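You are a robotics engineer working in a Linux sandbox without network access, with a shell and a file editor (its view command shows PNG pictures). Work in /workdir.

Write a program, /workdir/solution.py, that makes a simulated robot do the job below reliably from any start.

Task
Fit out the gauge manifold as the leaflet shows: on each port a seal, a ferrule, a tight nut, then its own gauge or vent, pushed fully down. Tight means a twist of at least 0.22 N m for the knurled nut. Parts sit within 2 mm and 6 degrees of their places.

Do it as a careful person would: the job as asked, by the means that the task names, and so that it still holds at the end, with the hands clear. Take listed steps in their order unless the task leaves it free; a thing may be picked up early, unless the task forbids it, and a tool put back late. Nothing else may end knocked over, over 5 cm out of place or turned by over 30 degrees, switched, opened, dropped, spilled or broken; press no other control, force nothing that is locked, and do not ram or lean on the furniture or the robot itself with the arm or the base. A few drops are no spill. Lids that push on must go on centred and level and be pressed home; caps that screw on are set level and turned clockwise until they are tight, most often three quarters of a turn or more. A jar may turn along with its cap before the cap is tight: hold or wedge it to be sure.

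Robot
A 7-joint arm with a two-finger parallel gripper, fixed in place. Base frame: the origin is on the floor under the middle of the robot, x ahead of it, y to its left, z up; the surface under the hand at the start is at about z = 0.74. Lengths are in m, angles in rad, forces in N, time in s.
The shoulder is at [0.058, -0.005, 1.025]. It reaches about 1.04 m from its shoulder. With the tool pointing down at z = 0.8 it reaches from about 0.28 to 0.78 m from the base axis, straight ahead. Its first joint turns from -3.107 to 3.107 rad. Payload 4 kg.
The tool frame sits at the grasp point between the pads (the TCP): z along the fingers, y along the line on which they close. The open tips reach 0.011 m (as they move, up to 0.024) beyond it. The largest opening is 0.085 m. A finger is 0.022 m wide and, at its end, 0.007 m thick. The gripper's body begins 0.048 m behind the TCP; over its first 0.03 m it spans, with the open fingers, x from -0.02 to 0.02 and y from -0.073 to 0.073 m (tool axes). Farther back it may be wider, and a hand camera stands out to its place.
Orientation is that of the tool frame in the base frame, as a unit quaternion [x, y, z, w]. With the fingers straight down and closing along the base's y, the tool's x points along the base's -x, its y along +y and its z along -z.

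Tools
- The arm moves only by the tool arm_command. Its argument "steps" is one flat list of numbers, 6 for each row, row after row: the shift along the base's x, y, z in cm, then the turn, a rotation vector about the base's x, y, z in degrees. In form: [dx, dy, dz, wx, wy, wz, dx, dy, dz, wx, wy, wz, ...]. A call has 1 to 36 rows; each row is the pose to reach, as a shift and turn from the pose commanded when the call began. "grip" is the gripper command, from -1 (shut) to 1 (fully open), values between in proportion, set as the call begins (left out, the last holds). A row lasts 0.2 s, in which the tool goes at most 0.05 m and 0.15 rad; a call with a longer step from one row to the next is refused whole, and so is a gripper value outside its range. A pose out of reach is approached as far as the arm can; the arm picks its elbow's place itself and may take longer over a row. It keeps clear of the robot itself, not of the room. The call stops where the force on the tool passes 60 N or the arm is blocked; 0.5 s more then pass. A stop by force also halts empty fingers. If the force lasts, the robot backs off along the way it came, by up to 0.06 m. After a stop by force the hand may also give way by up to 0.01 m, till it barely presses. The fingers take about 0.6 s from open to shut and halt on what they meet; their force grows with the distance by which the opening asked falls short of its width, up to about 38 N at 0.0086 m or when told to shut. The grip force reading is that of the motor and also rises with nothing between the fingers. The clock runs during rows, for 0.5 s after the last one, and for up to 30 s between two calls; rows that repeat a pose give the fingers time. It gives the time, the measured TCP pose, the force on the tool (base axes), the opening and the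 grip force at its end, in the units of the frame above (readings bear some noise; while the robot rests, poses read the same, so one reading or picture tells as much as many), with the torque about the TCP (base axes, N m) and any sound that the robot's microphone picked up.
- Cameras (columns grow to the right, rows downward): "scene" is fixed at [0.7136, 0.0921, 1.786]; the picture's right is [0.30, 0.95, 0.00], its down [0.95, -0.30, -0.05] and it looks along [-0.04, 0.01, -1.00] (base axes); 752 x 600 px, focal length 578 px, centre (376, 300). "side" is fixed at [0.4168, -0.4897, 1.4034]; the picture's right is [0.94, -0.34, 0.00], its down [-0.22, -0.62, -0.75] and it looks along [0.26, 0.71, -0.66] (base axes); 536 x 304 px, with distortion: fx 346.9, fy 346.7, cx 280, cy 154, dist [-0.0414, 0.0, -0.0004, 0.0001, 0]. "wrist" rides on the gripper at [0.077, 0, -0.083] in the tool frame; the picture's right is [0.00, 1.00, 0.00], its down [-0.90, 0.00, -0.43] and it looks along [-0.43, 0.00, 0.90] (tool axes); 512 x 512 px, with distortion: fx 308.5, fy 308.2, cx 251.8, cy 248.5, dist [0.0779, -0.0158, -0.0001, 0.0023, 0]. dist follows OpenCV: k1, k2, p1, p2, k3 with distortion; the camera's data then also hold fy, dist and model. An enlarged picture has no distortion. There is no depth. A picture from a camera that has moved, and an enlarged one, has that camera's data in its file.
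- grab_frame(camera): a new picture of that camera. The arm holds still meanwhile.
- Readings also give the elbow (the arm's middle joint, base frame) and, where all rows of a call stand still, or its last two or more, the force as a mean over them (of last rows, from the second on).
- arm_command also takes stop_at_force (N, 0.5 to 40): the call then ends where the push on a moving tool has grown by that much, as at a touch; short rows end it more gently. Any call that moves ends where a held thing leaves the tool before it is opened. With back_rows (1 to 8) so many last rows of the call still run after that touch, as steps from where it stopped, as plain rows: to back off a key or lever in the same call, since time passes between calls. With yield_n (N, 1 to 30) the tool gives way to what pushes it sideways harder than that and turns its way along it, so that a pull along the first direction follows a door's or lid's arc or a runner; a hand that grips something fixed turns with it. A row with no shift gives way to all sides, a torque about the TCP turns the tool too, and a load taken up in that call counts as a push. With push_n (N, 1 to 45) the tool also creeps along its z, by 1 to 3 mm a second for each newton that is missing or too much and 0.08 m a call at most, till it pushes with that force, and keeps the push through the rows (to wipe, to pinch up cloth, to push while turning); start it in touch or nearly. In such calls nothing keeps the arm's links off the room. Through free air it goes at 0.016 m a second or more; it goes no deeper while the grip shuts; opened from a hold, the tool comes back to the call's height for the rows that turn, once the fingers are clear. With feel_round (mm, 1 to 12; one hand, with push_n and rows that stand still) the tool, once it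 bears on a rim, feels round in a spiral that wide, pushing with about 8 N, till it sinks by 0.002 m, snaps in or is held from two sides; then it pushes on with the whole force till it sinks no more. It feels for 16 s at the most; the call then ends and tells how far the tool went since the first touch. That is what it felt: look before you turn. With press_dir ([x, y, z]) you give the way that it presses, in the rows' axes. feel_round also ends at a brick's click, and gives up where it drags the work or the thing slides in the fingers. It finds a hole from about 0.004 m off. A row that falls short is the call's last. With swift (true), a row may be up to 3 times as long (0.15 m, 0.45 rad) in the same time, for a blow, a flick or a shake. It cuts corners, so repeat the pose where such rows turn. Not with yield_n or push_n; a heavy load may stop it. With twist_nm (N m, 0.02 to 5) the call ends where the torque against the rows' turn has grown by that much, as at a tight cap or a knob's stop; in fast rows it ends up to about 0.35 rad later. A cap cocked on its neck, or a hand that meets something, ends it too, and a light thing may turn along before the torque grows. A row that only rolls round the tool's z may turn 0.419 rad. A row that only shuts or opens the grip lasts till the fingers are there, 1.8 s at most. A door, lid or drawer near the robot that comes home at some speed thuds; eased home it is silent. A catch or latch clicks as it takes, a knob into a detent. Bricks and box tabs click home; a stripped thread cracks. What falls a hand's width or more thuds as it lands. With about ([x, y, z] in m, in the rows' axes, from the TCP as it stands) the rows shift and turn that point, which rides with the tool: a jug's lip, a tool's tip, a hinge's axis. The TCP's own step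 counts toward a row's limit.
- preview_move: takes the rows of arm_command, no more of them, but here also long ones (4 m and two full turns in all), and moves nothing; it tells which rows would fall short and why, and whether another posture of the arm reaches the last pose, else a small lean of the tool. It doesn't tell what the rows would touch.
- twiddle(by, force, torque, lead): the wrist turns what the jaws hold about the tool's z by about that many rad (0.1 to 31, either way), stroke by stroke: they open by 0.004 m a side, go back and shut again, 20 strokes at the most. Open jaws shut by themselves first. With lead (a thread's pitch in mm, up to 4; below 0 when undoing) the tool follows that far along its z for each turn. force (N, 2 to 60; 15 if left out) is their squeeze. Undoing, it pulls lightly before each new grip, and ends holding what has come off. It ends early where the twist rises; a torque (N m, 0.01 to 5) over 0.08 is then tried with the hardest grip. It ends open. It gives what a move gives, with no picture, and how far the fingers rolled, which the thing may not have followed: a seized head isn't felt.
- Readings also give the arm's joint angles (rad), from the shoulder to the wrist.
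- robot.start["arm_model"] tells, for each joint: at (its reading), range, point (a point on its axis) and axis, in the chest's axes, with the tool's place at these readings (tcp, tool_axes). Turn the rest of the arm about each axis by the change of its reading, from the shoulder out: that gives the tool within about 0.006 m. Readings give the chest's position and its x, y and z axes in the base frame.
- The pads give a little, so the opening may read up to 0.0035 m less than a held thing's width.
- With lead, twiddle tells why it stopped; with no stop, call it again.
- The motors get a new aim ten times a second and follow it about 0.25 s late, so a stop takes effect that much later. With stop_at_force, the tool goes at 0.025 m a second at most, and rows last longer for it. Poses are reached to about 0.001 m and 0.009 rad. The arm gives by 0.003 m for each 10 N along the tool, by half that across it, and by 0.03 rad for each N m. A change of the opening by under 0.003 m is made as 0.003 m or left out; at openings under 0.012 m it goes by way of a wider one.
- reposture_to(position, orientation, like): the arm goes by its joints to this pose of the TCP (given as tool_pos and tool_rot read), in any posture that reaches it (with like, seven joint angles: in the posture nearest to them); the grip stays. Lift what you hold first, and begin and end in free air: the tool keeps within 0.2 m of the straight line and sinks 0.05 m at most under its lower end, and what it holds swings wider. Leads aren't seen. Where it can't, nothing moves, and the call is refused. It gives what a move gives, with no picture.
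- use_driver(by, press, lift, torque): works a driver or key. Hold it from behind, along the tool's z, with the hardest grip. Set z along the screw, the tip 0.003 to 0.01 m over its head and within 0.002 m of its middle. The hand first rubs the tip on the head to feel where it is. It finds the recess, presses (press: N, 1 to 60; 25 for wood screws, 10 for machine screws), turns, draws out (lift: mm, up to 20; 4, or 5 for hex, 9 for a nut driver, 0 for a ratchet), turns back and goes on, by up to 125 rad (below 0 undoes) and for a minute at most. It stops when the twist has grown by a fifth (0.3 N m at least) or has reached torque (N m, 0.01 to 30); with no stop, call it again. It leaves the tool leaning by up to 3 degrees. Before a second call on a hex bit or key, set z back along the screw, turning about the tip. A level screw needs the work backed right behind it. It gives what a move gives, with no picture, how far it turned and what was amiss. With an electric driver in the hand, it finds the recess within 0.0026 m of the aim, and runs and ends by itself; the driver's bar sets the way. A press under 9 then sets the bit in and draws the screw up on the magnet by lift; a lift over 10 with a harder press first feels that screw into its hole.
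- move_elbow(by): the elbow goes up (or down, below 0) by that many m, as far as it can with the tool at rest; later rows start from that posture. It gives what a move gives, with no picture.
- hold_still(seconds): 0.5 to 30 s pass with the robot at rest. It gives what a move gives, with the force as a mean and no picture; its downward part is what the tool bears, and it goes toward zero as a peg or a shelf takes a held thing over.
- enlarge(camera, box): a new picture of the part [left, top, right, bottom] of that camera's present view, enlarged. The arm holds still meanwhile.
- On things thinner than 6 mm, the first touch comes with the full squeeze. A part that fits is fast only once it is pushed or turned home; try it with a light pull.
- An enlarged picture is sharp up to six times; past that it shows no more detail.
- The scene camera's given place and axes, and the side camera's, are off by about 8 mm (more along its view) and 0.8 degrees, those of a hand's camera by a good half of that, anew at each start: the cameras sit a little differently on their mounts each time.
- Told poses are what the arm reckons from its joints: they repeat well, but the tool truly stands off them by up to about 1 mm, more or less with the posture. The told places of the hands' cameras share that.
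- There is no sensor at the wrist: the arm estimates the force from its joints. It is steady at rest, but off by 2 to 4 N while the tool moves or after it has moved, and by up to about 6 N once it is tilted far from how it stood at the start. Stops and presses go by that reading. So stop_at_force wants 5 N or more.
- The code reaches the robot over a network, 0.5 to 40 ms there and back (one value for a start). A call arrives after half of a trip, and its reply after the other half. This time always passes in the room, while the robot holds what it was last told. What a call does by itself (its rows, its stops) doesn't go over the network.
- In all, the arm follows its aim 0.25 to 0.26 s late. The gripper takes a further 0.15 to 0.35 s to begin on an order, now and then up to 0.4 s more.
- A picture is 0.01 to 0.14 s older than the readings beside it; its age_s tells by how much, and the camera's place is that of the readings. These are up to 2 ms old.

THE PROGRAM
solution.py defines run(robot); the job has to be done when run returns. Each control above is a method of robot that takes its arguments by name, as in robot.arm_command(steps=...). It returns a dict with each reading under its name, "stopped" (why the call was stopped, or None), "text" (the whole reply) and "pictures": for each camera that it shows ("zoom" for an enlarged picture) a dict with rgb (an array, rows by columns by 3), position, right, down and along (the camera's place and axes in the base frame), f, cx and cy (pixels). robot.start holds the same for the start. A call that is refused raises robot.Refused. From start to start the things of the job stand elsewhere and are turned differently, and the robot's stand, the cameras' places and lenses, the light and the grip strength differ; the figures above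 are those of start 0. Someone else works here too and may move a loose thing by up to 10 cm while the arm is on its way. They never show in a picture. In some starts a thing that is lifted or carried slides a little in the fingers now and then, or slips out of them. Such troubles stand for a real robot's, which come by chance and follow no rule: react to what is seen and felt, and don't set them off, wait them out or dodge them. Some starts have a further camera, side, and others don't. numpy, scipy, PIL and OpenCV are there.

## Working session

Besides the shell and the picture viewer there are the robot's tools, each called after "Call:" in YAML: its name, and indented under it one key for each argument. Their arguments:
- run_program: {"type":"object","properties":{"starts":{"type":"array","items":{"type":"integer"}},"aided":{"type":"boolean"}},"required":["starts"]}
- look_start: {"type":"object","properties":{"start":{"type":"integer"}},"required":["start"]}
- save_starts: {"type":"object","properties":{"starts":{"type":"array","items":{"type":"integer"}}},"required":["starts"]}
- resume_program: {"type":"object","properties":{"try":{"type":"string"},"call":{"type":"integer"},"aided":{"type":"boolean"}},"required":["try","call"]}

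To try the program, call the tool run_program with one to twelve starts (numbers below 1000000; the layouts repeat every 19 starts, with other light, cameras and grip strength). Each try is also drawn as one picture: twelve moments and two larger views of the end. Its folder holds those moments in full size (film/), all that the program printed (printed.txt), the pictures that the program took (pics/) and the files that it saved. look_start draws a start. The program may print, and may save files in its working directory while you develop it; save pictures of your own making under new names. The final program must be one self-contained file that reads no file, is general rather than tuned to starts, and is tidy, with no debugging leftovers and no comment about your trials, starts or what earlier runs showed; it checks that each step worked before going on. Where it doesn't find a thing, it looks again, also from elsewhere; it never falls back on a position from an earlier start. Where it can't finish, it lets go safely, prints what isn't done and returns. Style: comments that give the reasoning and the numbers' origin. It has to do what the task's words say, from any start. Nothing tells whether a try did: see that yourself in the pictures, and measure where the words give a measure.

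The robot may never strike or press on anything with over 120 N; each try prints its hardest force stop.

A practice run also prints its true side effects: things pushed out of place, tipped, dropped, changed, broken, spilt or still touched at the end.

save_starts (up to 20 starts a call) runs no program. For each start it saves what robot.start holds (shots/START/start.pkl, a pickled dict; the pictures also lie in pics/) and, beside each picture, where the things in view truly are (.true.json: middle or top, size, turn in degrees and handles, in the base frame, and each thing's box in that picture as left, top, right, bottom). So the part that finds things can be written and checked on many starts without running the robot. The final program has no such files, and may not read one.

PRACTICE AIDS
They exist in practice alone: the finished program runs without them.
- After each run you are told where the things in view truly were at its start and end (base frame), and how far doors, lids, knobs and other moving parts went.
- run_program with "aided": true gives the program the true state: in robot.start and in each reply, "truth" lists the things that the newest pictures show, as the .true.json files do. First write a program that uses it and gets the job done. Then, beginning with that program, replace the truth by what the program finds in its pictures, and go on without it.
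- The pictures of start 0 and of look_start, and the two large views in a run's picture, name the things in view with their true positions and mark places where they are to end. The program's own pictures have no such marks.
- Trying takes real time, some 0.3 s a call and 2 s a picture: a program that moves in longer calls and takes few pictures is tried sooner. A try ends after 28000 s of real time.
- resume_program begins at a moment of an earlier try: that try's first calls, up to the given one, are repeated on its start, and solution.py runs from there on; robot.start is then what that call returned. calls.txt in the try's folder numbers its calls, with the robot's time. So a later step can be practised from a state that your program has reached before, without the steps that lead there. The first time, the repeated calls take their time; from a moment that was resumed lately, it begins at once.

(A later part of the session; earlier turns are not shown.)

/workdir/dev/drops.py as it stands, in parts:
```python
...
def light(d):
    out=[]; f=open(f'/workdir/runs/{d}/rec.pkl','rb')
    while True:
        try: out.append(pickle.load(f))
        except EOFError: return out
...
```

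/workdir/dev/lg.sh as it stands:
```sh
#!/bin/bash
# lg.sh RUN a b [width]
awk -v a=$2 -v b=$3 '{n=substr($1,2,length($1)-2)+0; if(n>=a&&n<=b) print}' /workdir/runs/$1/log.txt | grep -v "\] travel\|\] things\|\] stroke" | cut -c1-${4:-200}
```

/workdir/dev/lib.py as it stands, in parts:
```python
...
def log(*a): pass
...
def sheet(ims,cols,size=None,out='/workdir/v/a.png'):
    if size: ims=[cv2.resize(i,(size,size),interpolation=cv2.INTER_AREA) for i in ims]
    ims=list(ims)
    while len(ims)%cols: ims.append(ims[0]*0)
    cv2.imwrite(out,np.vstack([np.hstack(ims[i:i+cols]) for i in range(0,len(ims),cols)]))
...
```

```bash
cd /workdir; cat > dev/t23.py <<'E'
import sys,re; sys.path.insert(0,'dev')
from lib import *
from drops import light
for run in [r[5:] for a in sys.argv[1:] for r in sorted(glob.glob(f'runs/{a}*')) if os.path.exists(r+'/rec.pkl')]:
    L=[l for l in open(f'runs/{run}/log.txt') if 'travel' not in l]; R=None; out=[]
    for i,l in enumerate(L):
        if '] hold seal' in l and '] port' in L[i+1] and 'descend' in L[i+2]:
            R=R or light(run); n=int(re.match(r'\[(\d+)',L[i+2])[1]); p=np.array(R[n][2]['tool_pos'])
            s=''
            for j in (n,n+1,n+2,n+3):
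                T=[t for t in R[j][2].get('truth') or [] if t['name']=='rubber seal' and np.linalg.norm(np.array(t['centre'])[:2]-p[:2])<0.02]
                s+=' %s'%('-' if not T else '%.0f/%d'%(T[0]['centre'][2]*1000-800,min(T[0]['tilt'],180-T[0]['tilt'])))
            ok=any('inspect seal [0. 0. 0.]' in x for x in L[i+3:i+6])
            out.append('%s z%.1f f%.0f w%.1f>%.1f%s'%('' if ok else '**',p[2]*1000-800,R[n][2]['ft_force'][2],R[n][2]['width']*1000,R[n+1][2].get('width',0)*1000,s))
    if out: print(run[:3],run[9:],' |'.join(out))
E
python3 dev/t23.py 031 034 036 038
```

```text
031 19 ** z40.0 f2 w13.1>14.0 19/0 11/0 11/0 11/0 |** z41.0 f0 w13.1>14.4 19/0 11/0 11/0 11/0 |** z40.1 f2 w13.1>14.4 19/1 11/0 11/0 11/0 |** z40.9 f0 w13.1>13.7 19/0 12/7 10/0 11/0
031 20 ** z40.5 f2 w12.9>15.2 19/2 14/84 15/43 15/42 |** z40.9 f2 w12.9>13.6 20/1 11/0 11/0 11/0 |** z40.2 f3 w12.9>14.0 19/0 11/0 11/0 11/0 |** z40.3 f0 w12.9>14.0 19/0 11/0 11/0 11/0
031 21 ** z40.4 f-0 w13.2>14.3 19/1 11/0 11/0 11/0 |** z40.5 f1 w13.2>14.0 19/0 11/0 11/0 11/0 |** z40.7 f1 w13.2>13.5 19/2 11/0 11/0 11/0 |** z40.4 f0 w13.2>14.0 20/1 11/0 11/0 11/0
031 22 ** z40.7 f-0 w13.2>14.0 19/0 11/0 11/0 11/0 |** z40.2 f1 w13.2>14.0 19/0 11/0 11/0 11/0 |** z40.1 f2 w13.2>14.3 19/1 11/0 11/0 11/0 |** z40.2 f0 w12.7>14.0 18/0 11/0 11/0 11/0
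031 23 ** z40.0 f2 w13.2>14.4 19/0 11/0 11/0 11/0 |** z39.6 f-2 w13.2>14.4 19/0 11/0 11/0 11/0 |** z39.8 f2 w13.2>14.4 20/2 11/0 11/0 11/0 |** z40.2 f0 w13.2>13.6 19/0 11/0 11/0 11/0
031 24 ** z40.9 f1 w13.2>14.1 19/1 11/0 11/0 11/0 |** z40.8 f2 w13.2>14.1 20/1 11/0 11/0 11/0 |** z40.7 f1 w13.2>14.4 20/1 11/0 11/0 11/0 |** z41.2 f0 w13.2>14.1 19/0 11/0 11/0 11/0
031 25 ** z41.6 f2 w13.1>14.1 19/1 11/0 11/0 11/0 |** z40.4 f1 w13.1>14.4 19/2 11/0 11/0 11/0 |** z40.5 f1 w13.1>14.1 19/1 11/0 11/0 11/0 |** z40.5 f3 w12.8>14.4 19/2 11/0 11/0 11/0
031 26 ** z40.5 f0 w13.3>14.5 19/0 11/0 11/0 11/0 |** z40.9 f-1 w13.3>13.9 19/0 11/0 11/0 11/0 |** z40.4 f-2 w13.3>14.5 19/1 11/0 11/0 11/0 |** z40.4 f-1 w13.3>13.9 19/0 11/0 11/0 11/0
031 27 ** z40.5 f1 w13.2>14.0 18/0 10/0 11/0 11/0 |** z41.0 f2 w13.2>14.4 19/1 11/0 11/0 11/0 |** z40.2 f3 w13.2>14.0 19/0 11/0 11/0 11/0
031 28 ** z40.6 f-1 w13.3>14.0 19/1 11/0 11/0 11/0 |** z40.6 f-0 w13.3>14.0 19/2 11/0 11/0 11/0 |** z40.9 f-1 w13.3>14.0 19/2 11/0 11/0 11/0 |** z41.1 f-2 w13.3>14.0 19/2 11/0 11/0 11/0
034 29  z41.9 f1 w12.8>14.0 19/2 11/0 11/0 - | z41.3 f-0 w12.8>13.6 19/2 11/0 11/0 - | z40.9 f1 w12.8>14.0 - - - -
034 30  z40.6 f2 w12.9>14.1 19/0 11/0 11/0 11/0 | z40.4 f2 w13.2>14.1 20/0 11/0 11/0 11/0 | z40.5 f1 w12.9>14.1 20/0 11/0 11/0 11/0 | z40.8 f3 w12.9>14.1 20/0 11/0 11/0 11/0
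034 31  z40.9 f1 w12.8>13.9 19/2 11/0 11/0 11/0 | z40.7 f-1 w12.8>13.3 19/1 11/0 11/0 11/0 | z40.9 f-0 w12.8>13.6 19/1 11/0 11/0 11/0 | z40.8 f1 w12.8>13.6 20/3 11/0 11/0 11/0
034 32  z41.0 f2 w13.2>14.5 20/0 11/0 11/0 11/0 | z41.0 f2 w13.2>14.5 20/0 11/0 11/0 11/0 | z41.0 f2 w13.2>14.1 20/1 11/0 11/0 11/0 | z41.1 f0 w13.2>13.7 20/0 11/0 11/0 11/0
034 33  z41.1 f2 w12.8>14.1 19/0 11/0 11/0 11/0 | z41.1 f4 w12.8>13.6 20/1 11/0 11/0 11/0 |** z41.2 f4 w12.8>14.1 20/2 16/76 16/69 16/63 | z41.5 f1 w12.5>13.6 19/0 11/0 11/0 11/0 | z41.3 f3 w12.8>14.1 20/2 11/0 11/0 11/0
034 34  z41.2 f1 w13.2>14.1 19/0 11/0 11/0 11/0 | z41.3 f0 w12.9>14.1 19/0 11/0 11/0 11/0 | z41.1 f-2 w12.9>13.5 19/1 11/0 11/0 11/0 | z41.4 f-1 w12.9>14.1 19/0 11/0 11/0 11/0
034 35  z40.4 f0 w13.3>14.7 19/1 11/0 11/0 11/0 | z40.3 f-1 w12.9>14.0 20/1 11/0 11/0 11/0 | z40.6 f1 w12.9>13.6 20/0 11/0 11/0 11/0 | z40.9 f1 w12.9>14.0 19/2 11/0 11/0 11/0
034 36  z40.3 f-1 w13.3>14.9 19/0 11/0 11/0 11/0 | z41.3 f2 w13.3>13.9 20/1 11/0 11/0 11/0 | z40.4 f1 w13.3>13.9 19/2 11/0 11/0 11/0 | z41.2 f1 w13.3>13.9 19/2 11/0 11/0 11/0
034 37  z41.1 f3 w13.3>14.3 19/0 11/0 11/0 11/0 | z40.6 f4 w13.3>14.3 19/0 11/0 11/0 11/0 | z40.7 f3 w13.3>14.3 20/2 11/0 11/0 11/0 | z42.1 f4 w13.3>14.0 19/3 11/0 11/0 11/0
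034 38  z41.1 f1 w13.2>14.0 20/2 11/0 11/0 11/0 | z40.8 f3 w13.2>14.0 19/2 11/0 11/0 11/0 | z41.1 f1 w13.2>14.0 19/2 11/0 11/0 11/0 | z41.6 f1 w13.2>14.0 19/2 11/0 11/0 11/0
034 39  z40.3 f0 w13.3>14.5 19/0 11/0 11/0 11/0 | z40.5 f0 w13.3>14.5 19/0 11/0 11/0 11/0 | z40.3 f0 w13.3>13.9 19/0 11/0 11/0 11/0 | z40.4 f0 w13.3>13.9 18/0 11/0 11/0 11/0
034 40  z41.3 f-0 w12.8>14.1 19/1 11/0 11/0 11/0 | z40.7 f0 w12.8>14.1 19/0 11/0 11/0 11/0 | z41.6 f-1 w12.8>13.6 19/2 11/0 11/0 11/0 | z40.4 f-0 w12.8>14.1 19/4 11/0 11/0 11/0
036 41  z40.9 f-0 w13.3>14.8 19/1 11/0 11/0 11/0 | z40.1 f2 w13.3>14.0 19/3 11/0 11/0 11/0
036 42  z41.0 f1 w12.7>13.7 19/0 11/0 11/0 11/0 | z40.9 f-0 w12.7>13.7 19/1 11/0 11/0 11/0 | z41.8 f2 w12.3>12.7 19/1 11/0 11/0 11/0 | z41.5 f1 w12.3>13.3 19/1 11/0 11/0 11/0
036 43  z40.5 f0 w13.2>13.9 19/1 11/0 11/0 11/0 | z40.8 f1 w13.2>13.9 19/2 11/0 11/0 11/0 | z41.1 f1 w13.2>13.9 19/3 11/0 11/0 11/0 | z40.8 f1 w13.2>14.9 19/0 11/0 - -
036 44  z40.9 f2 w13.2>14.4 19/0 11/0 11/0 11/0 | z40.7 f2 w13.2>14.0 20/0 11/0 11/0 11/0 | z40.8 f2 w13.2>14.0 20/2 11/0 11/0 11/0 | z41.4 f1 w13.2>14.0 19/0 11/0 11/0 11/0
036 45  z40.7 f0 w13.3>14.8 19/2 11/0 11/0 11/0 | z41.0 f-1 w13.3>14.8 19/0 11/0 11/0 11/0 | z40.8 f0 w13.3>14.8 20/3 11/0 11/0 11/0 | z40.9 f1 w13.3>14.0 19/0 11/0 11/0 11/0
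036 46  z40.4 f2 w13.3>14.0 19/0 11/0 11/0 11/0 | z40.1 f2 w13.3>14.0 19/1 11/0 11/0 11/0
036 47  z40.8 f2 w13.2>14.0 20/1 11/0 11/0 11/0 | z41.3 f1 w13.2>14.0 19/3 11/0 11/0 11/0 | z40.5 f2 w13.2>14.3 19/1 11/0 11/0 11/0 | z40.8 f4 w13.2>13.7 20/2 11/0 11/0 11/0
036 48  z40.1 f-1 w13.7>14.9 19/1 11/0 11/0 11/0 | z40.3 f-2 w13.2>14.4 19/2 11/0 11/0 11/0 | z40.3 f-0 w13.7>14.4 19/0 11/0 11/0 11/0 | z40.5 f-2 w13.2>14.4 19/1 11/0 11/0 11/0
036 49  z41.3 f-1 w12.8>14.0 19/2 11/0 11/0 11/0 | z40.4 f-0 w12.8>14.0 20/0 11/0 11/0 11/0 | z41.8 f-2 w12.4>13.6 19/2 11/0 11/0 11/0 | z40.9 f-2 w12.8>14.0 18/0 11/0 11/0 11/0
036 50 ** z41.3 f1 w13.2>14.4 20/1 17/64 15/38 15/38 | z42.4 f1 w13.2>14.4 19/0 11/0 11/0 11/0 | z41.5 f3 w13.2>14.0 20/0 11/0 11/0 11/0 | z41.8 f-0 w12.8>14.0 18/2 11/0 - -
036 56  z39.6 f1 w13.3>14.4 19/1 11/0 11/0 11/0 | z40.7 f1 w13.3>14.4 19/0 11/0 11/0 11/0 | z40.0 f1 w12.9>14.0 19/0 11/0 11/0 11/0
036 59  z39.9 f1 w12.5>14.1 18/2 11/0 11/0 11/0 | z39.5 f1 w12.5>13.6 19/1 11/0 11/0 11/0 | z39.9 f1 w12.5>14.1 20/1 11/0 11/0 11/0
038 57  z40.1 f-0 w13.0>13.7 20/2 11/0 11/0 11/0 | z40.2 f0 w13.0>14.0 20/0 11/0 11/0 11/0 | z40.1 f-1 w13.0>14.0 20/1 11/0 11/0 11/0 | z40.7 f-1 w13.0>13.7 18/2 11/0 11/0 11/0
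038 58  z40.7 f5 w12.7>13.7 21/0 11/0 11/0 11/0 | z41.0 f1 w12.7>14.1 18/2 11/0 11/0 11/0 | z41.6 f2 w12.3>13.1 19/2 11/0 11/0 11/0 | z41.1 f5 w12.7>13.7 21/0 11/0 11/0 11/0
038 59  z39.4 f2 w12.8>13.6 19/2 11/0 11/0 11/0 | z39.2 f1 w12.8>13.6 20/2 11/0 11/0 11/0 | z39.3 f2 w12.8>13.6 19/2 11/0 11/0 11/0 | z39.0 f1 w12.8>13.6 19/2 11/0 11/0 11/0
038 60  z40.6 f3 w13.3>13.9 20/0 11/0 11/0 11/0 | z40.8 f3 w12.8>13.9 21/1 11/0 11/0 11/0 | z40.8 f4 w13.3>14.5 21/2 11/0 11/0 11/0 | z40.8 f1 w12.8>13.9 18/1 11/0 11/0 11/0
038 62  z40.9 f5 w13.2>14.4 20/0 11/0 11/0 11/0 |** z40.9 f5 w13.2>13.9 21/1 16/63 15/47 15/47 | z40.8 f4 w13.2>13.9 - - - - | z41.0 f3 w13.2>13.9 18/1 11/0 11/0 11/0 | z41.8 f3 w13.2>13.9 19/2 11/0 11/0 11/0
038 63  z40.7 f6 w12.8>14.1 21/1 11/0 11/0 11/0 | z40.8 f6 w12.8>13.6 21/2 11/0 11/0 11/0 | z40.5 f5 w12.8>13.6 21/0 11/0 11/0 11/0 | z40.3 f5 w12.8>14.1 20/1 11/0 11/0 11/0
038 64  z40.5 f3 w13.3>14.0 21/1 11/0 11/0 11/0 | z40.5 f3 w13.3>14.0 20/0 11/0 11/0 11/0 | z40.3 f3 w13.3>14.0 21/0 11/0 11/0 11/0 | z40.5 f2 w13.3>14.0 20/0 11/0 11/0 11/0
038 65  z40.6 f3 w12.7>13.3 20/2 11/0 11/0 11/0 | z40.3 f4 w12.7>13.6 20/0 11/0 11/0 11/0 | z40.1 f0 w12.7>13.6 20/0 11/0 11/0 11/0 |** z39.9 f4 w12.7>13.6 21/4 16/66 16/50 16/50 | z41.1 f0 w13.3>14.3 19/1 11/0 11/0 11/0
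038 66  z40.4 f3 w12.8>13.7 20/0 11/0 11/0 11/0 | z40.2 f0 w12.8>14.0 19/0 11/0 11/0 11/0 | z40.3 f2 w12.8>13.7 21/2 11/0 11/0 11/0 | z40.5 f1 w12.8>13.7 20/1 11/0 11/0 11/0
038 69  z40.4 f-0 w13.2>14.3 19/2 11/0 11/0 11/0 |** z40.4 f2 w13.2>14.3 21/0 17/78 17/76 16/60 |** z46.9 f-0 w10.3>10.8 26/46 26/46 27/46 82/46 | z40.6 f2 w13.2>14.3 20/1 11/0 11/0 11/0 | z41.7 f-0 w12.8>14.3 19/0 11/0 11/0 11/0
038 71  z41.0 f4 w13.2>14.5 20/1 11/0 11/0 11/0 | z40.7 f2 w13.2>14.5 20/2 11/0 11/0 11/0 | z40.8 f4 w13.2>14.5 20/0 11/0 11/0 11/0 | z40.8 f2 w13.2>13.9 20/0 11/0 11/0 11/0
038 75  z40.4 f0 w13.2>13.7 20/0 11/0 11/0 11/0 | z40.4 f2 w13.2>13.7 20/2 11/0 11/0 11/0 | z40.8 f2 w12.8>14.1 20/2 11/0 11/0 11/0 | z41.0 f-1 w13.2>14.1 19/0 11/0 11/0 11/0
```

```bash
cd /workdir; for d in runs/034_* runs/036_* runs/038_*; do echo -n "${d:5} "; grep -h "\] push -\?[0-9]" $d/log.txt | awk '{printf "%6.2f",$3}'; echo -n "   cal "; grep -h "\] cal" $d/log.txt | tail -1 | sed 's/.*cal \[\([^]]*\)\].*/\1/' | awk '{print $1,$2,$3,"| z",$9}'; done
```

```text
034_start29   0.27  0.17 -0.03   cal 1.32 -2.05 -4.08 | z 740.4
034_start30   0.92  0.72  0.72 15.22   cal 2.73 4.81 -5.08 | z 739.94
034_start31   0.89  0.89   cal -1.79 -0.29 1.38 | z 739.98
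034_start32   1.13  0.93  1.03  1.23   cal 1.06 -2.59 -3.07 | z 740.04
034_start33   1.32  1.42  1.52  1.52  1.32  1.42  1.52  1.42  1.32   cal 2.48 -2.49 5.81 | z 739.74
034_start34  -0.38 -0.48 -0.48 -0.48   cal -0.01 4.27 -3.33 | z 740.64
034_start35   0.44  0.54  0.54  0.54   cal 0.55 1.29 -2.98 | z 739.92
034_start36   0.24  0.24  0.44  0.34   cal -1.32 -0.97 -4.19 | z 740.02
034_start37   0.38  0.38  0.28   cal -2.85 2.95 -4.83 | z 740.19
034_start38  -0.17 -0.37 -0.27 -0.27   cal 1.41 -0.33 0.91 | z 740.73
034_start39   0.19  0.19  0.09  0.19   cal 3.59 -0.92 -3.86 | z 740.18
034_start40  -0.51 -0.61 -0.81 -0.41   cal 3.31 -1.45 -4.61 | z 740.97
036_start41    cal -1.86 0.5 -4.83 | z 740.05
036_start42  -0.04 -0.04 -0.04  0.16   cal -4.66 -2.26 14.31 | z 740.1
036_start43   0.32  0.12  0.32  0.42   cal 0.57 -0.34 -6.45 | z 740.14
036_start44   0.53  0.43  0.33   cal -1.56 -2.28 2.88 | z 740.13
036_start45   0.20  0.30  0.40  0.30   cal -4.46 -3.15 -2.5 | z 740.06
036_start46  -0.16 -0.36   cal -1.31 0.19 2.94 | z 740.02
036_start47   0.50  0.40  0.60  0.50   cal -5.01 1.83 2.38 | z 740.06
036_start48  -0.57 -0.37 -0.57 -0.37   cal -1.93 -2.53 -2.7 | z 739.94
036_start49   0.46  0.66  0.46   cal 2.34 0.76 -5.28 | z 740.
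036_start50   0.90  0.90  1.20   cal 2.51 -0.55 0.63 | z 740.06
036_start56    cal -1.61 -1.62 10.54 | z 739.9
036_start59  12.94 -0.96 -0.76   cal -2.51 0.84 2.84 | z 739.82
038_start57  -0.25 -0.05  0.05  0.15   cal -2.73 2.73 0.81 | z 740.11
038_start58   0.82  0.72  0.62  0.72   cal -0.07 -3.36 6.72 | z 740.14
038_start59  -0.86 -0.86 -0.66 -0.66   cal -2.43 0.81 2.92 | z 739.82
038_start60   0.30  0.60  0.50  0.60   cal 2.84 -0.78 6.76 | z 740.16
038_start62   0.86  0.66  0.76  0.96   cal 3.07 2.35 6.44 | z 740.
038_start63   0.59  0.29  0.49  0.39   cal -1.54 -4.16 6.79 | z 740.08
038_start64   0.52  0.42  0.32  0.52   cal -3.05 -1.06 -10.68 | z 740.05
038_start65   0.08 14.48  0.18  0.18   cal -0.21 2.3 8.04 | z 740.09
038_start66   0.10  0.40  0.40  0.40   cal -2.84 3.93 11.05 | z 740.06
038_start69   0.45  0.25  0.35   cal -0.11 -4.4 3.34 | z 740.02
038_start71   0.49 14.89  0.69   cal 2.15 2.64 0.52 | z 740.28
038_start75   0.07  0.27  0.37  0.37   cal -2.97 -3.01 8.09 | z 740.29
```

```bash
cd /workdir; dev/lg.sh 038_start69 60 100 220 | grep -v "travel\|righting"; python3 - <<'E'
import sys; sys.path.insert(0,'dev')
from lib import *
from drops import light
for run,a,b in (('038_start69',72,300),):
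  R=light(run); last=None
  for i in range(a,b):
    o=R[i][2]
    T=[(t['centre'],t.get('tilt')) for t in o.get('truth') or [] if t['name']=='rubber seal' and t['centre'][1]>-0.11 and abs(t['centre'][1]-0.14)>0.01 and abs(t['centre'][1]+0.088)>0.003]
    if T!=last and T and (i<100 or i>205): print(i,R[i][0][:3],o.get('tool_pos'),o.get('width'),T); last=T
E
```

```text
[60] seal 1 0
[60] inspect seal [0. 0. 0.]
[60] ===== seal 1
[60] plan seal [ 0.7128 -0.0243  0.757 ] tilt 0 higher 0 room 9.768 21.77 cost 0.1974
[62] plan seal [ 0.7128 -0.0243  0.757 ] tilt 0 higher 0 room 9.768 21.77 cost 0.1149
[64] measure seal [ 0.7117 -0.0251  0.755 ] [-1.0625 -0.7813  0.    ] 2.937 
[65] descend [-0.2032 -0.3911 -0.3105] [-0.7 -0.9 -0.4] 
[66] grip 0.0132 20.2 [-0.7 -0.4 -0.3]
[69] hold seal w 0.0132 [0.36 0.56 0.  ] 3.989 | [0.34 0.56 0.  ] pitch 1.094 4.449 tilt 0.07843 TRUE [-0.3  0.3  0.1] tilt 0
[70] port 1 port [-0.15 -0.15  0.  ] 4.255
[72] descend [ 0.4956 -0.2679  1.5   ] [1.  0.  2.5] 
[77] seal 0.4792 0.1875
[77] inspect seal [0. 0. 6.]
[79] strays seal [(array([0.5836, 0.2238, 0.816 ]), -157, np.True_)]
[82] descend [0.4161 0.0725 1.1155] [ 1.8 -1.3  3.3] 
[83] pinch 0.0084 22 [ 2.2 -0.9  4.5]
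[87] descend [-0.2807  0.6566  7.6895] [ 0.6 -0.8  1.8] stopped in row 17: the force on the tool changed by as much as was asked; the commanded pose now lies on the row's line, as far along as the tool got
[94] seal 0 0
[94] inspect seal None
[97] strays seal [(array([0.6083, 0.3521, 0.7674]), -90, np.True_)]
[98] strays seal []
72 arm [0.5848, 0.2193, 0.8404] 0.0132 [([0.729, -0.082, 0.757], 0), ([0.586, 0.22, 0.821], 0), ([0.671, -0.098, 0.757], 0)]
73 arm [0.5843, 0.2205, 0.8403] 0.0143 [([0.729, -0.082, 0.757], 0), ([0.585, 0.222, 0.817], 102), ([0.671, -0.098, 0.757], 0)]
74 arm [0.5847, 0.2197, 0.8388] 0.0363 [([0.729, -0.082, 0.757], 0), ([0.584, 0.222, 0.817], 104), ([0.671, -0.098, 0.757], 0)]
75 arm [0.5841, 0.2196, 0.9007] 0.0363 [([0.729, -0.082, 0.757], 0), ([0.583, 0.224, 0.816], 120), ([0.671, -0.098, 0.757], 0)]
83 arm [0.5849, 0.2235, 0.8402] 0.0084 [([0.729, -0.082, 0.757], 0), ([0.585, 0.219, 0.818], 120), ([0.671, -0.098, 0.757], 0)]
84 arm [0.5833, 0.2245, 0.9007] 0.0099 [([0.729, -0.082, 0.757], 0), ([0.583, 0.22, 0.879], 125), ([0.671, -0.098, 0.757], 0)]
85 arm [0.4042, 0.2596, 0.8881] 0.0097 [([0.729, -0.082, 0.757], 0), ([0.405, 0.255, 0.866], 126), ([0.671, -0.098, 0.757], 0)]
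86 arm [0.4041, 0.2597, 0.7863] 0.0097 [([0.729, -0.082, 0.757], 0), ([0.405, 0.255, 0.765], 127), ([0.671, -0.098, 0.757], 0)]
87 arm [0.4043, 0.2601, 0.7729] 0.0092 [([0.729, -0.082, 0.757], 0), ([0.406, 0.255, 0.751], 128), ([0.671, -0.098, 0.757], 0)]
88 arm [0.4049, 0.2594, 0.773] 0.0103 [([0.729, -0.082, 0.757], 0), ([0.407, 0.253, 0.752], 130), ([0.671, -0.098, 0.757], 0)]
89 arm [0.4049, 0.2594, 0.773] 0.0363 [([0.729, -0.082, 0.757], 0), ([0.414, 0.243, 0.754], 130), ([0.671, -0.098, 0.757], 0)]
90 arm [0.4048, 0.259, 0.8893] 0.0363 [([0.729, -0.082, 0.757], 0), ([0.414, 0.242, 0.87], 131), ([0.671, -0.098, 0.757], 0)]
91 arm [0.3891, 0.247, 0.9732] 0.0363 [([0.729, -0.082, 0.757], 0), ([0.406, 0.236, 0.955], 124), ([0.671, -0.098, 0.757], 0)]
93 arm [0.561, 0.2085, 0.8978] 0.0363 [([0.729, -0.082, 0.757], 0), ([0.574, 0.194, 0.879], 125), ([0.671, -0.098, 0.757], 0)]
95 arm [0.628, 0.2519, 0.9938] 0.0363 [([0.729, -0.082, 0.757], 0), ([0.642, 0.237, 0.976], 124), ([0.671, -0.098, 0.757], 0)]
99 arm [0.5651, 0.0087, 0.9936] 0.0363 [([0.729, -0.082, 0.757], 0), ([0.572, -0.01, 0.976], 124), ([0.671, -0.098, 0.757], 0)]
206 enl None None [([0.731, -0.078, 0.757], 0), ([0.68, -0.1, 0.755], 35)]
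214 arm [0.6778, -0.1043, 0.7798] 0.0099 [([0.679, -0.109, 0.759], 134), ([0.686, -0.106, 0.756], 43)]
215 arm [0.6772, -0.1037, 0.7836] 0.0117 [([0.679, -0.109, 0.762], 134), ([0.685, -0.106, 0.759], 46)]
216 arm [0.4052, 0.2586, 0.8892] 0.0112 [([0.407, 0.253, 0.868], 134), ([0.413, 0.256, 0.864], 47)]
218 arm [0.4077, 0.2603, 0.7884] 0.0103 [([0.409, 0.255, 0.767], 134), ([0.416, 0.258, 0.763], 49)]
219 arm [0.408, 0.2604, 0.7715] 0.0103 [([0.41, 0.256, 0.751], 134), ([0.412, 0.27, 0.742], 0)]
220 arm [0.4081, 0.2605, 0.7716] 0.0112 [([0.41, 0.255, 0.751], 134), ([0.412, 0.27, 0.742], 0)]
221 arm [0.4081, 0.2605, 0.7716] 0.0361 [([0.415, 0.243, 0.752], 134), ([0.412, 0.27, 0.742], 0)]
222 arm [0.4076, 0.2606, 0.8894] 0.0361 [([0.414, 0.244, 0.87], 134), ([0.412, 0.27, 0.742], 0)]
223 arm [0.3917, 0.2493, 0.9739] 0.0361 [([0.409, 0.239, 0.956], 126), ([0.412, 0.27, 0.742], 0)]
225 arm [0.3902, 0.2482, 0.8891] 0.0361 [([0.405, 0.237, 0.87], 129), ([0.412, 0.27, 0.742], 0)]
227 arm [0.3747, 0.2366, 0.9741] 0.0361 [([0.392, 0.226, 0.956], 126), ([0.412, 0.27, 0.742], 0)]
228 enl None None [([0.392, 0.227, 0.956], 126), ([0.412, 0.27, 0.742], 0)]
229 arm [0.5606, 0.2089, 0.8975] 0.0361 [([0.574, 0.194, 0.879], 127), ([0.412, 0.27, 0.742], 0)]
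230 enl None None [([0.574, 0.195, 0.879], 127), ([0.412, 0.27, 0.742], 0)]
231 arm [0.4124, 0.2693, 0.8887] 0.0561 [([0.427, 0.245, 0.872], 134), ([0.412, 0.27, 0.742], 0)]
233 arm [0.4123, 0.2697, 0.785] 0.0361 [([0.422, 0.254, 0.765], 134), ([0.412, 0.27, 0.742], 0)]
235 arm [0.4119, 0.2687, 0.77] 0.0361 [([0.421, 0.253, 0.751], 134), ([0.412, 0.27, 0.742], 0)]
236 arm [0.4126, 0.2705, 0.8892] 0.0361 [([0.422, 0.255, 0.869], 134), ([0.412, 0.27, 0.742], 0)]
237 arm [0.3975, 0.2587, 0.974] 0.0361 [([0.415, 0.249, 0.956], 126), ([0.412, 0.27, 0.742], 0)]
239 arm [0.5611, 0.2093, 0.8976] 0.0361 [([0.574, 0.195, 0.879], 127), ([0.412, 0.27, 0.742], 0)]
241 arm [0.3971, 0.2581, 0.889] 0.0361 [([0.412, 0.247, 0.87], 129), ([0.412, 0.27, 0.742], 0)]
243 arm [0.4129, 0.27, 0.8892] 0.0361 [([0.424, 0.256, 0.87], 134), ([0.412, 0.27, 0.742], 0)]
244 arm [0.4127, 0.2697, 0.7848] 0.0361 [([0.424, 0.255, 0.765], 134), ([0.412, 0.27, 0.742], 0)]
245 arm [0.4121, 0.2699, 0.7705] 0.0361 [([0.424, 0.256, 0.751], 134), ([0.412, 0.27, 0.742], 0)]
246 arm [0.4135, 0.2698, 0.7715] 0.0103 [([0.417, 0.266, 0.751], 134), ([0.411, 0.273, 0.741], 2)]
247 arm [0.4131, 0.2694, 0.8888] 0.0108 [([0.417, 0.266, 0.868], 134), ([0.411, 0.273, 0.742], 0)]
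248 arm [0.405, 0.2596, 0.8887] 0.0108 [([0.409, 0.256, 0.868], 134), ([0.411, 0.273, 0.742], 0)]
249 arm [0.4051, 0.2594, 0.7866] 0.0108 [([0.409, 0.256, 0.766], 134), ([0.411, 0.273, 0.742], 0)]
250 arm [0.4052, 0.259, 0.7779] 0.002 [([0.41, 0.263, 0.753], 92), ([0.403, 0.316, 0.742], 0)]
251 arm [0.4052, 0.259, 0.7779] 0.0024 [([0.41, 0.263, 0.753], 91), ([0.403, 0.316, 0.742], 0)]
252 arm [0.4052, 0.259, 0.7779] 0.0361 [([0.41, 0.263, 0.753], 90), ([0.403, 0.316, 0.742], 0)]
265 arm [0.545, 0.2114, 0.9009] 0.0132 [([0.546, 0.212, 0.88], 1), ([0.41, 0.263, 0.753], 90), ([0.403, 0.316, 0.742], 0)]
268 arm [0.5854, 0.2203, 0.8615] 0.0132 [([0.585, 0.22, 0.841], 1), ([0.41, 0.263, 0.753], 90), ([0.403, 0.316, 0.742], 0)]
269 arm [0.5856, 0.2201, 0.8406] 0.0132 [([0.586, 0.22, 0.82], 1), ([0.41, 0.263, 0.753], 90), ([0.403, 0.316, 0.742], 0)]
270 arm [0.585, 0.2202, 0.8406] 0.0143 [([0.585, 0.221, 0.811], 0), ([0.41, 0.263, 0.753], 90), ([0.403, 0.316, 0.742], 0)]
271 arm [0.5858, 0.2193, 0.8393] 0.0363 [([0.585, 0.22, 0.811], 0), ([0.41, 0.263, 0.753], 90), ([0.403, 0.316, 0.742], 0)]
284 arm [0.4023, 0.3163, 0.765] 0.0132 [([0.585, 0.22, 0.811], 0), ([0.41, 0.263, 0.753], 90), ([0.402, 0.316, 0.742], 0)]
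285 arm [0.403, 0.3164, 0.8891] 0.0132 [([0.585, 0.22, 0.811], 0), ([0.41, 0.263, 0.753], 90), ([0.403, 0.317, 0.866], 0)]
286 arm [0.5599, 0.2693, 0.8997] 0.0132 [([0.585, 0.22, 0.811], 0), ([0.41, 0.263, 0.753], 90), ([0.56, 0.269, 0.877], 0)]
288 enl None None [([0.585, 0.22, 0.811], 0), ([0.41, 0.263, 0.753], 90), ([0.56, 0.27, 0.877], 0)]
289 arm [0.5858, 0.3002, 0.8638] 0.0132 [([0.585, 0.22, 0.811], 0), ([0.41, 0.263, 0.753], 90), ([0.586, 0.3, 0.841], 0)]
290 arm [0.5854, 0.3002, 0.8417] 0.0128 [([0.585, 0.22, 0.811], 0), ([0.41, 0.263, 0.753], 90), ([0.585, 0.3, 0.819], 0)]
291 arm [0.5856, 0.3003, 0.8418] 0.0143 [([0.585, 0.22, 0.811], 0), ([0.41, 0.263, 0.753], 90), ([0.586, 0.299, 0.811], 0)]
292 arm [0.5856, 0.3003, 0.8419] 0.0363 [([0.585, 0.22, 0.811], 0), ([0.41, 0.263, 0.753], 90), ([0.585, 0.3, 0.811], 0)]
```

```bash
cd /workdir; dev/lg.sh 038_start69 245 345 200 | grep -v "travel\|righting\|things\|strays seal \[\]" | cut -c1-250; python3 - <<'E'
import sys; sys.path.insert(0,'dev')
from lib import *
ims=[cv2.imread(glob.glob(f'runs/038_start69/p{n:04d}*')[0]) for n in (79,92,94,255,299,300) if glob.glob(f'runs/038_start69/p{n:04d}*')]
print(len(ims),[f[-14:-9] for f in sorted(glob.glob('runs/038_start69/p0[23]*'))][:70]); sheet(ims,3,512)
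E
```

```text
[245] descend [-0.5851  0.3561 10.7895] [0.3 0.2 1.9] stopped in row 8: the force on the tool changed by as much as was asked; the commanded pose now lies on the row's line, as far along as the tool g
[246] pinch 0.0103 21.6 [ 1.3 -1.4  3.8]
[250] descend [ 0.6193 -0.4434 12.6895] [ 0.4 -0.8  0.7] stopped in row 12: the force on the tool changed by as much as was asked; the commanded pose now lies on the row's line, as far along as the to
[257] seal 0 0
[257] inspect seal None
[257] plan seal [ 0.7313 -0.0791  0.757 ] tilt 0 higher 0 room 9.768 21.77 cost 0.2379
[259] plan seal [ 0.7375 -0.0878  0.757 ] tilt 0 higher 0 room 9.768 21.77 cost 0.1214
[261] measure seal [ 0.7357 -0.089   0.755 ] [-1.8594 -1.2031  0.    ] 3.211 
[262] descend [ 0.1437  0.0308 -0.6105] [ 1.1 -0.1  0.8] 
[263] grip 0.0132 18.7 [1.9 0.6 0.9]
[266] hold seal w 0.0132 [-0.14  0.2   0.  ] 3.333 | [0.07 0.26 0.  ] pitch 1.875 3.849 tilt 0.4452 TRUE [-1.3 -0.5 -0.1] tilt 1
[267] port 1 port [-0.0375 -0.0125  0.    ] 4.307
[269] descend [0.1046 0.5254 0.8241] [ 1.1 -1.7  2.4] 
[274] seal 1 0
[274] inspect seal [0. 0. 0.]
[274] ===== seal 2
[276] seal 0 0
[276] inspect seal None
[276] plan seal [0.4033 0.316  0.742 ] tilt 0 higher 0 room 4.107 21.77 cost 1.428
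[278] plan seal [0.4028 0.3168 0.742 ] tilt 0 higher 0 room 3.611 21.77 cost 1.509
[278] hidden
[280] measure seal [0.402  0.3153 0.74  ] [-0.8437 -1.4375  0.    ] 2.537 
[283] descend [-0.0844  0.0627  0.9895] [1.3 0.5 1.6] stopped in row 12: the force on the tool changed by as much as was asked; the commanded pose now lies on the row's line, as far along as the tool 
[284] grip 0.0132 20.4 [0.7 1.4 2.9]
[287] hold seal w 0.0132 [ 0.49  0.03 -0.  ] 4.68 | [0.47 0.02 0.  ] pitch 0.8594 4.897 tilt -0.04856 TRUE [-0.9  0.2  0.3] tilt 0
[288] port 2 port [ 0.1625 -0.175   0.    ] 4.686
[290] descend [-0.3553  0.0692 -0.3   ] [ 1.2 -0.1 -0.1] 
[295] seal 1 0
[295] inspect seal [0. 0. 0.]
[295] ===== seal 3
[297] seal 0 0
[297] inspect seal None
[300] strays seal [(array([0.6084, 0.3526, 0.7662]), -91, np.True_)]
[304] strays seal [(array([0.4129, 0.2699, 0.74  ]), -58, np.True_)]
[305] strays seal [(array([0.4111, 0.2696, 0.74  ]), -57, np.True_)]
[308] strays seal [(array([0.5548, 0.8358, 0.74  ]), -6, np.True_)]
[312] strays seal [(array([0.204 , 0.1846, 0.74  ]), -89, np.True_), (array([0.2284, 0.1806, 0.74  ]), -137, np.True_), (array([0.313 , 0.2271, 0.74  ]), -30, np.True_), (array([0.4082, 0.2621, 0.74  
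[316] strays seal [(array([0.4089, 0.2619, 0.74  ]), -142, np.True_)]
[322] strays seal [(array([0.6087, 0.1497, 0.7757]), -90, np.True_), (array([0.6089, 0.3347, 0.7697]), -90, np.True_)]
[327] strays seal [(array([0.6086, 0.1774, 0.7698]), -90, np.True_)]
[331] strays seal [(array([0.5608, 0.8354, 0.74  ]), -1, np.True_)]
[335] strays seal [(array([0.1769, 0.4206, 0.74  ]), 67, np.True_)]
[342] strays seal [(array([0.609 , 0.1251, 0.7709]), -93, np.True_)]
[343] search ['seal'] []
[343] TROUBLE no loose seal is to be seen
6 ['p0200', 'p0202', 'p0203', 'p0204', 'p0206', 'p0207', 'p0208', 'p0210', 'p0212', 'p0217', 'p0224', 'p0226', 'p0228', 'p0230', 'p0232', 'p0234', 'p0238', 'p0240', 'p0242', 'p0255', 'p0257', 'p0259', 'p0261', 'p0266', 'p0267', 'p0274', 'p0276', 'p0278', 'p0280', 'p0287', 'p0288', 'p0295', 'p0297', 'p0299', 'p0300', 'p0301', 'p0303', 'p0304', 'p0305', 'p0307', 'p0308', 'p0309', 'p0311', 'p0312', 'p0313', 'p0314', 'p0315', 'p0316', 'p0317', 'p0318', 'p0319', 'p0321', 'p0322', 'p0323', 'p0324', 'p0326', 'p0327', 'p0328', 'p0330', 'p0331', 'p0332', 'p0334', 'p0335', 'p0336', 'p0338', 'p0339', 'p0341', 'p0342', 'p0343', 'p0345']
```

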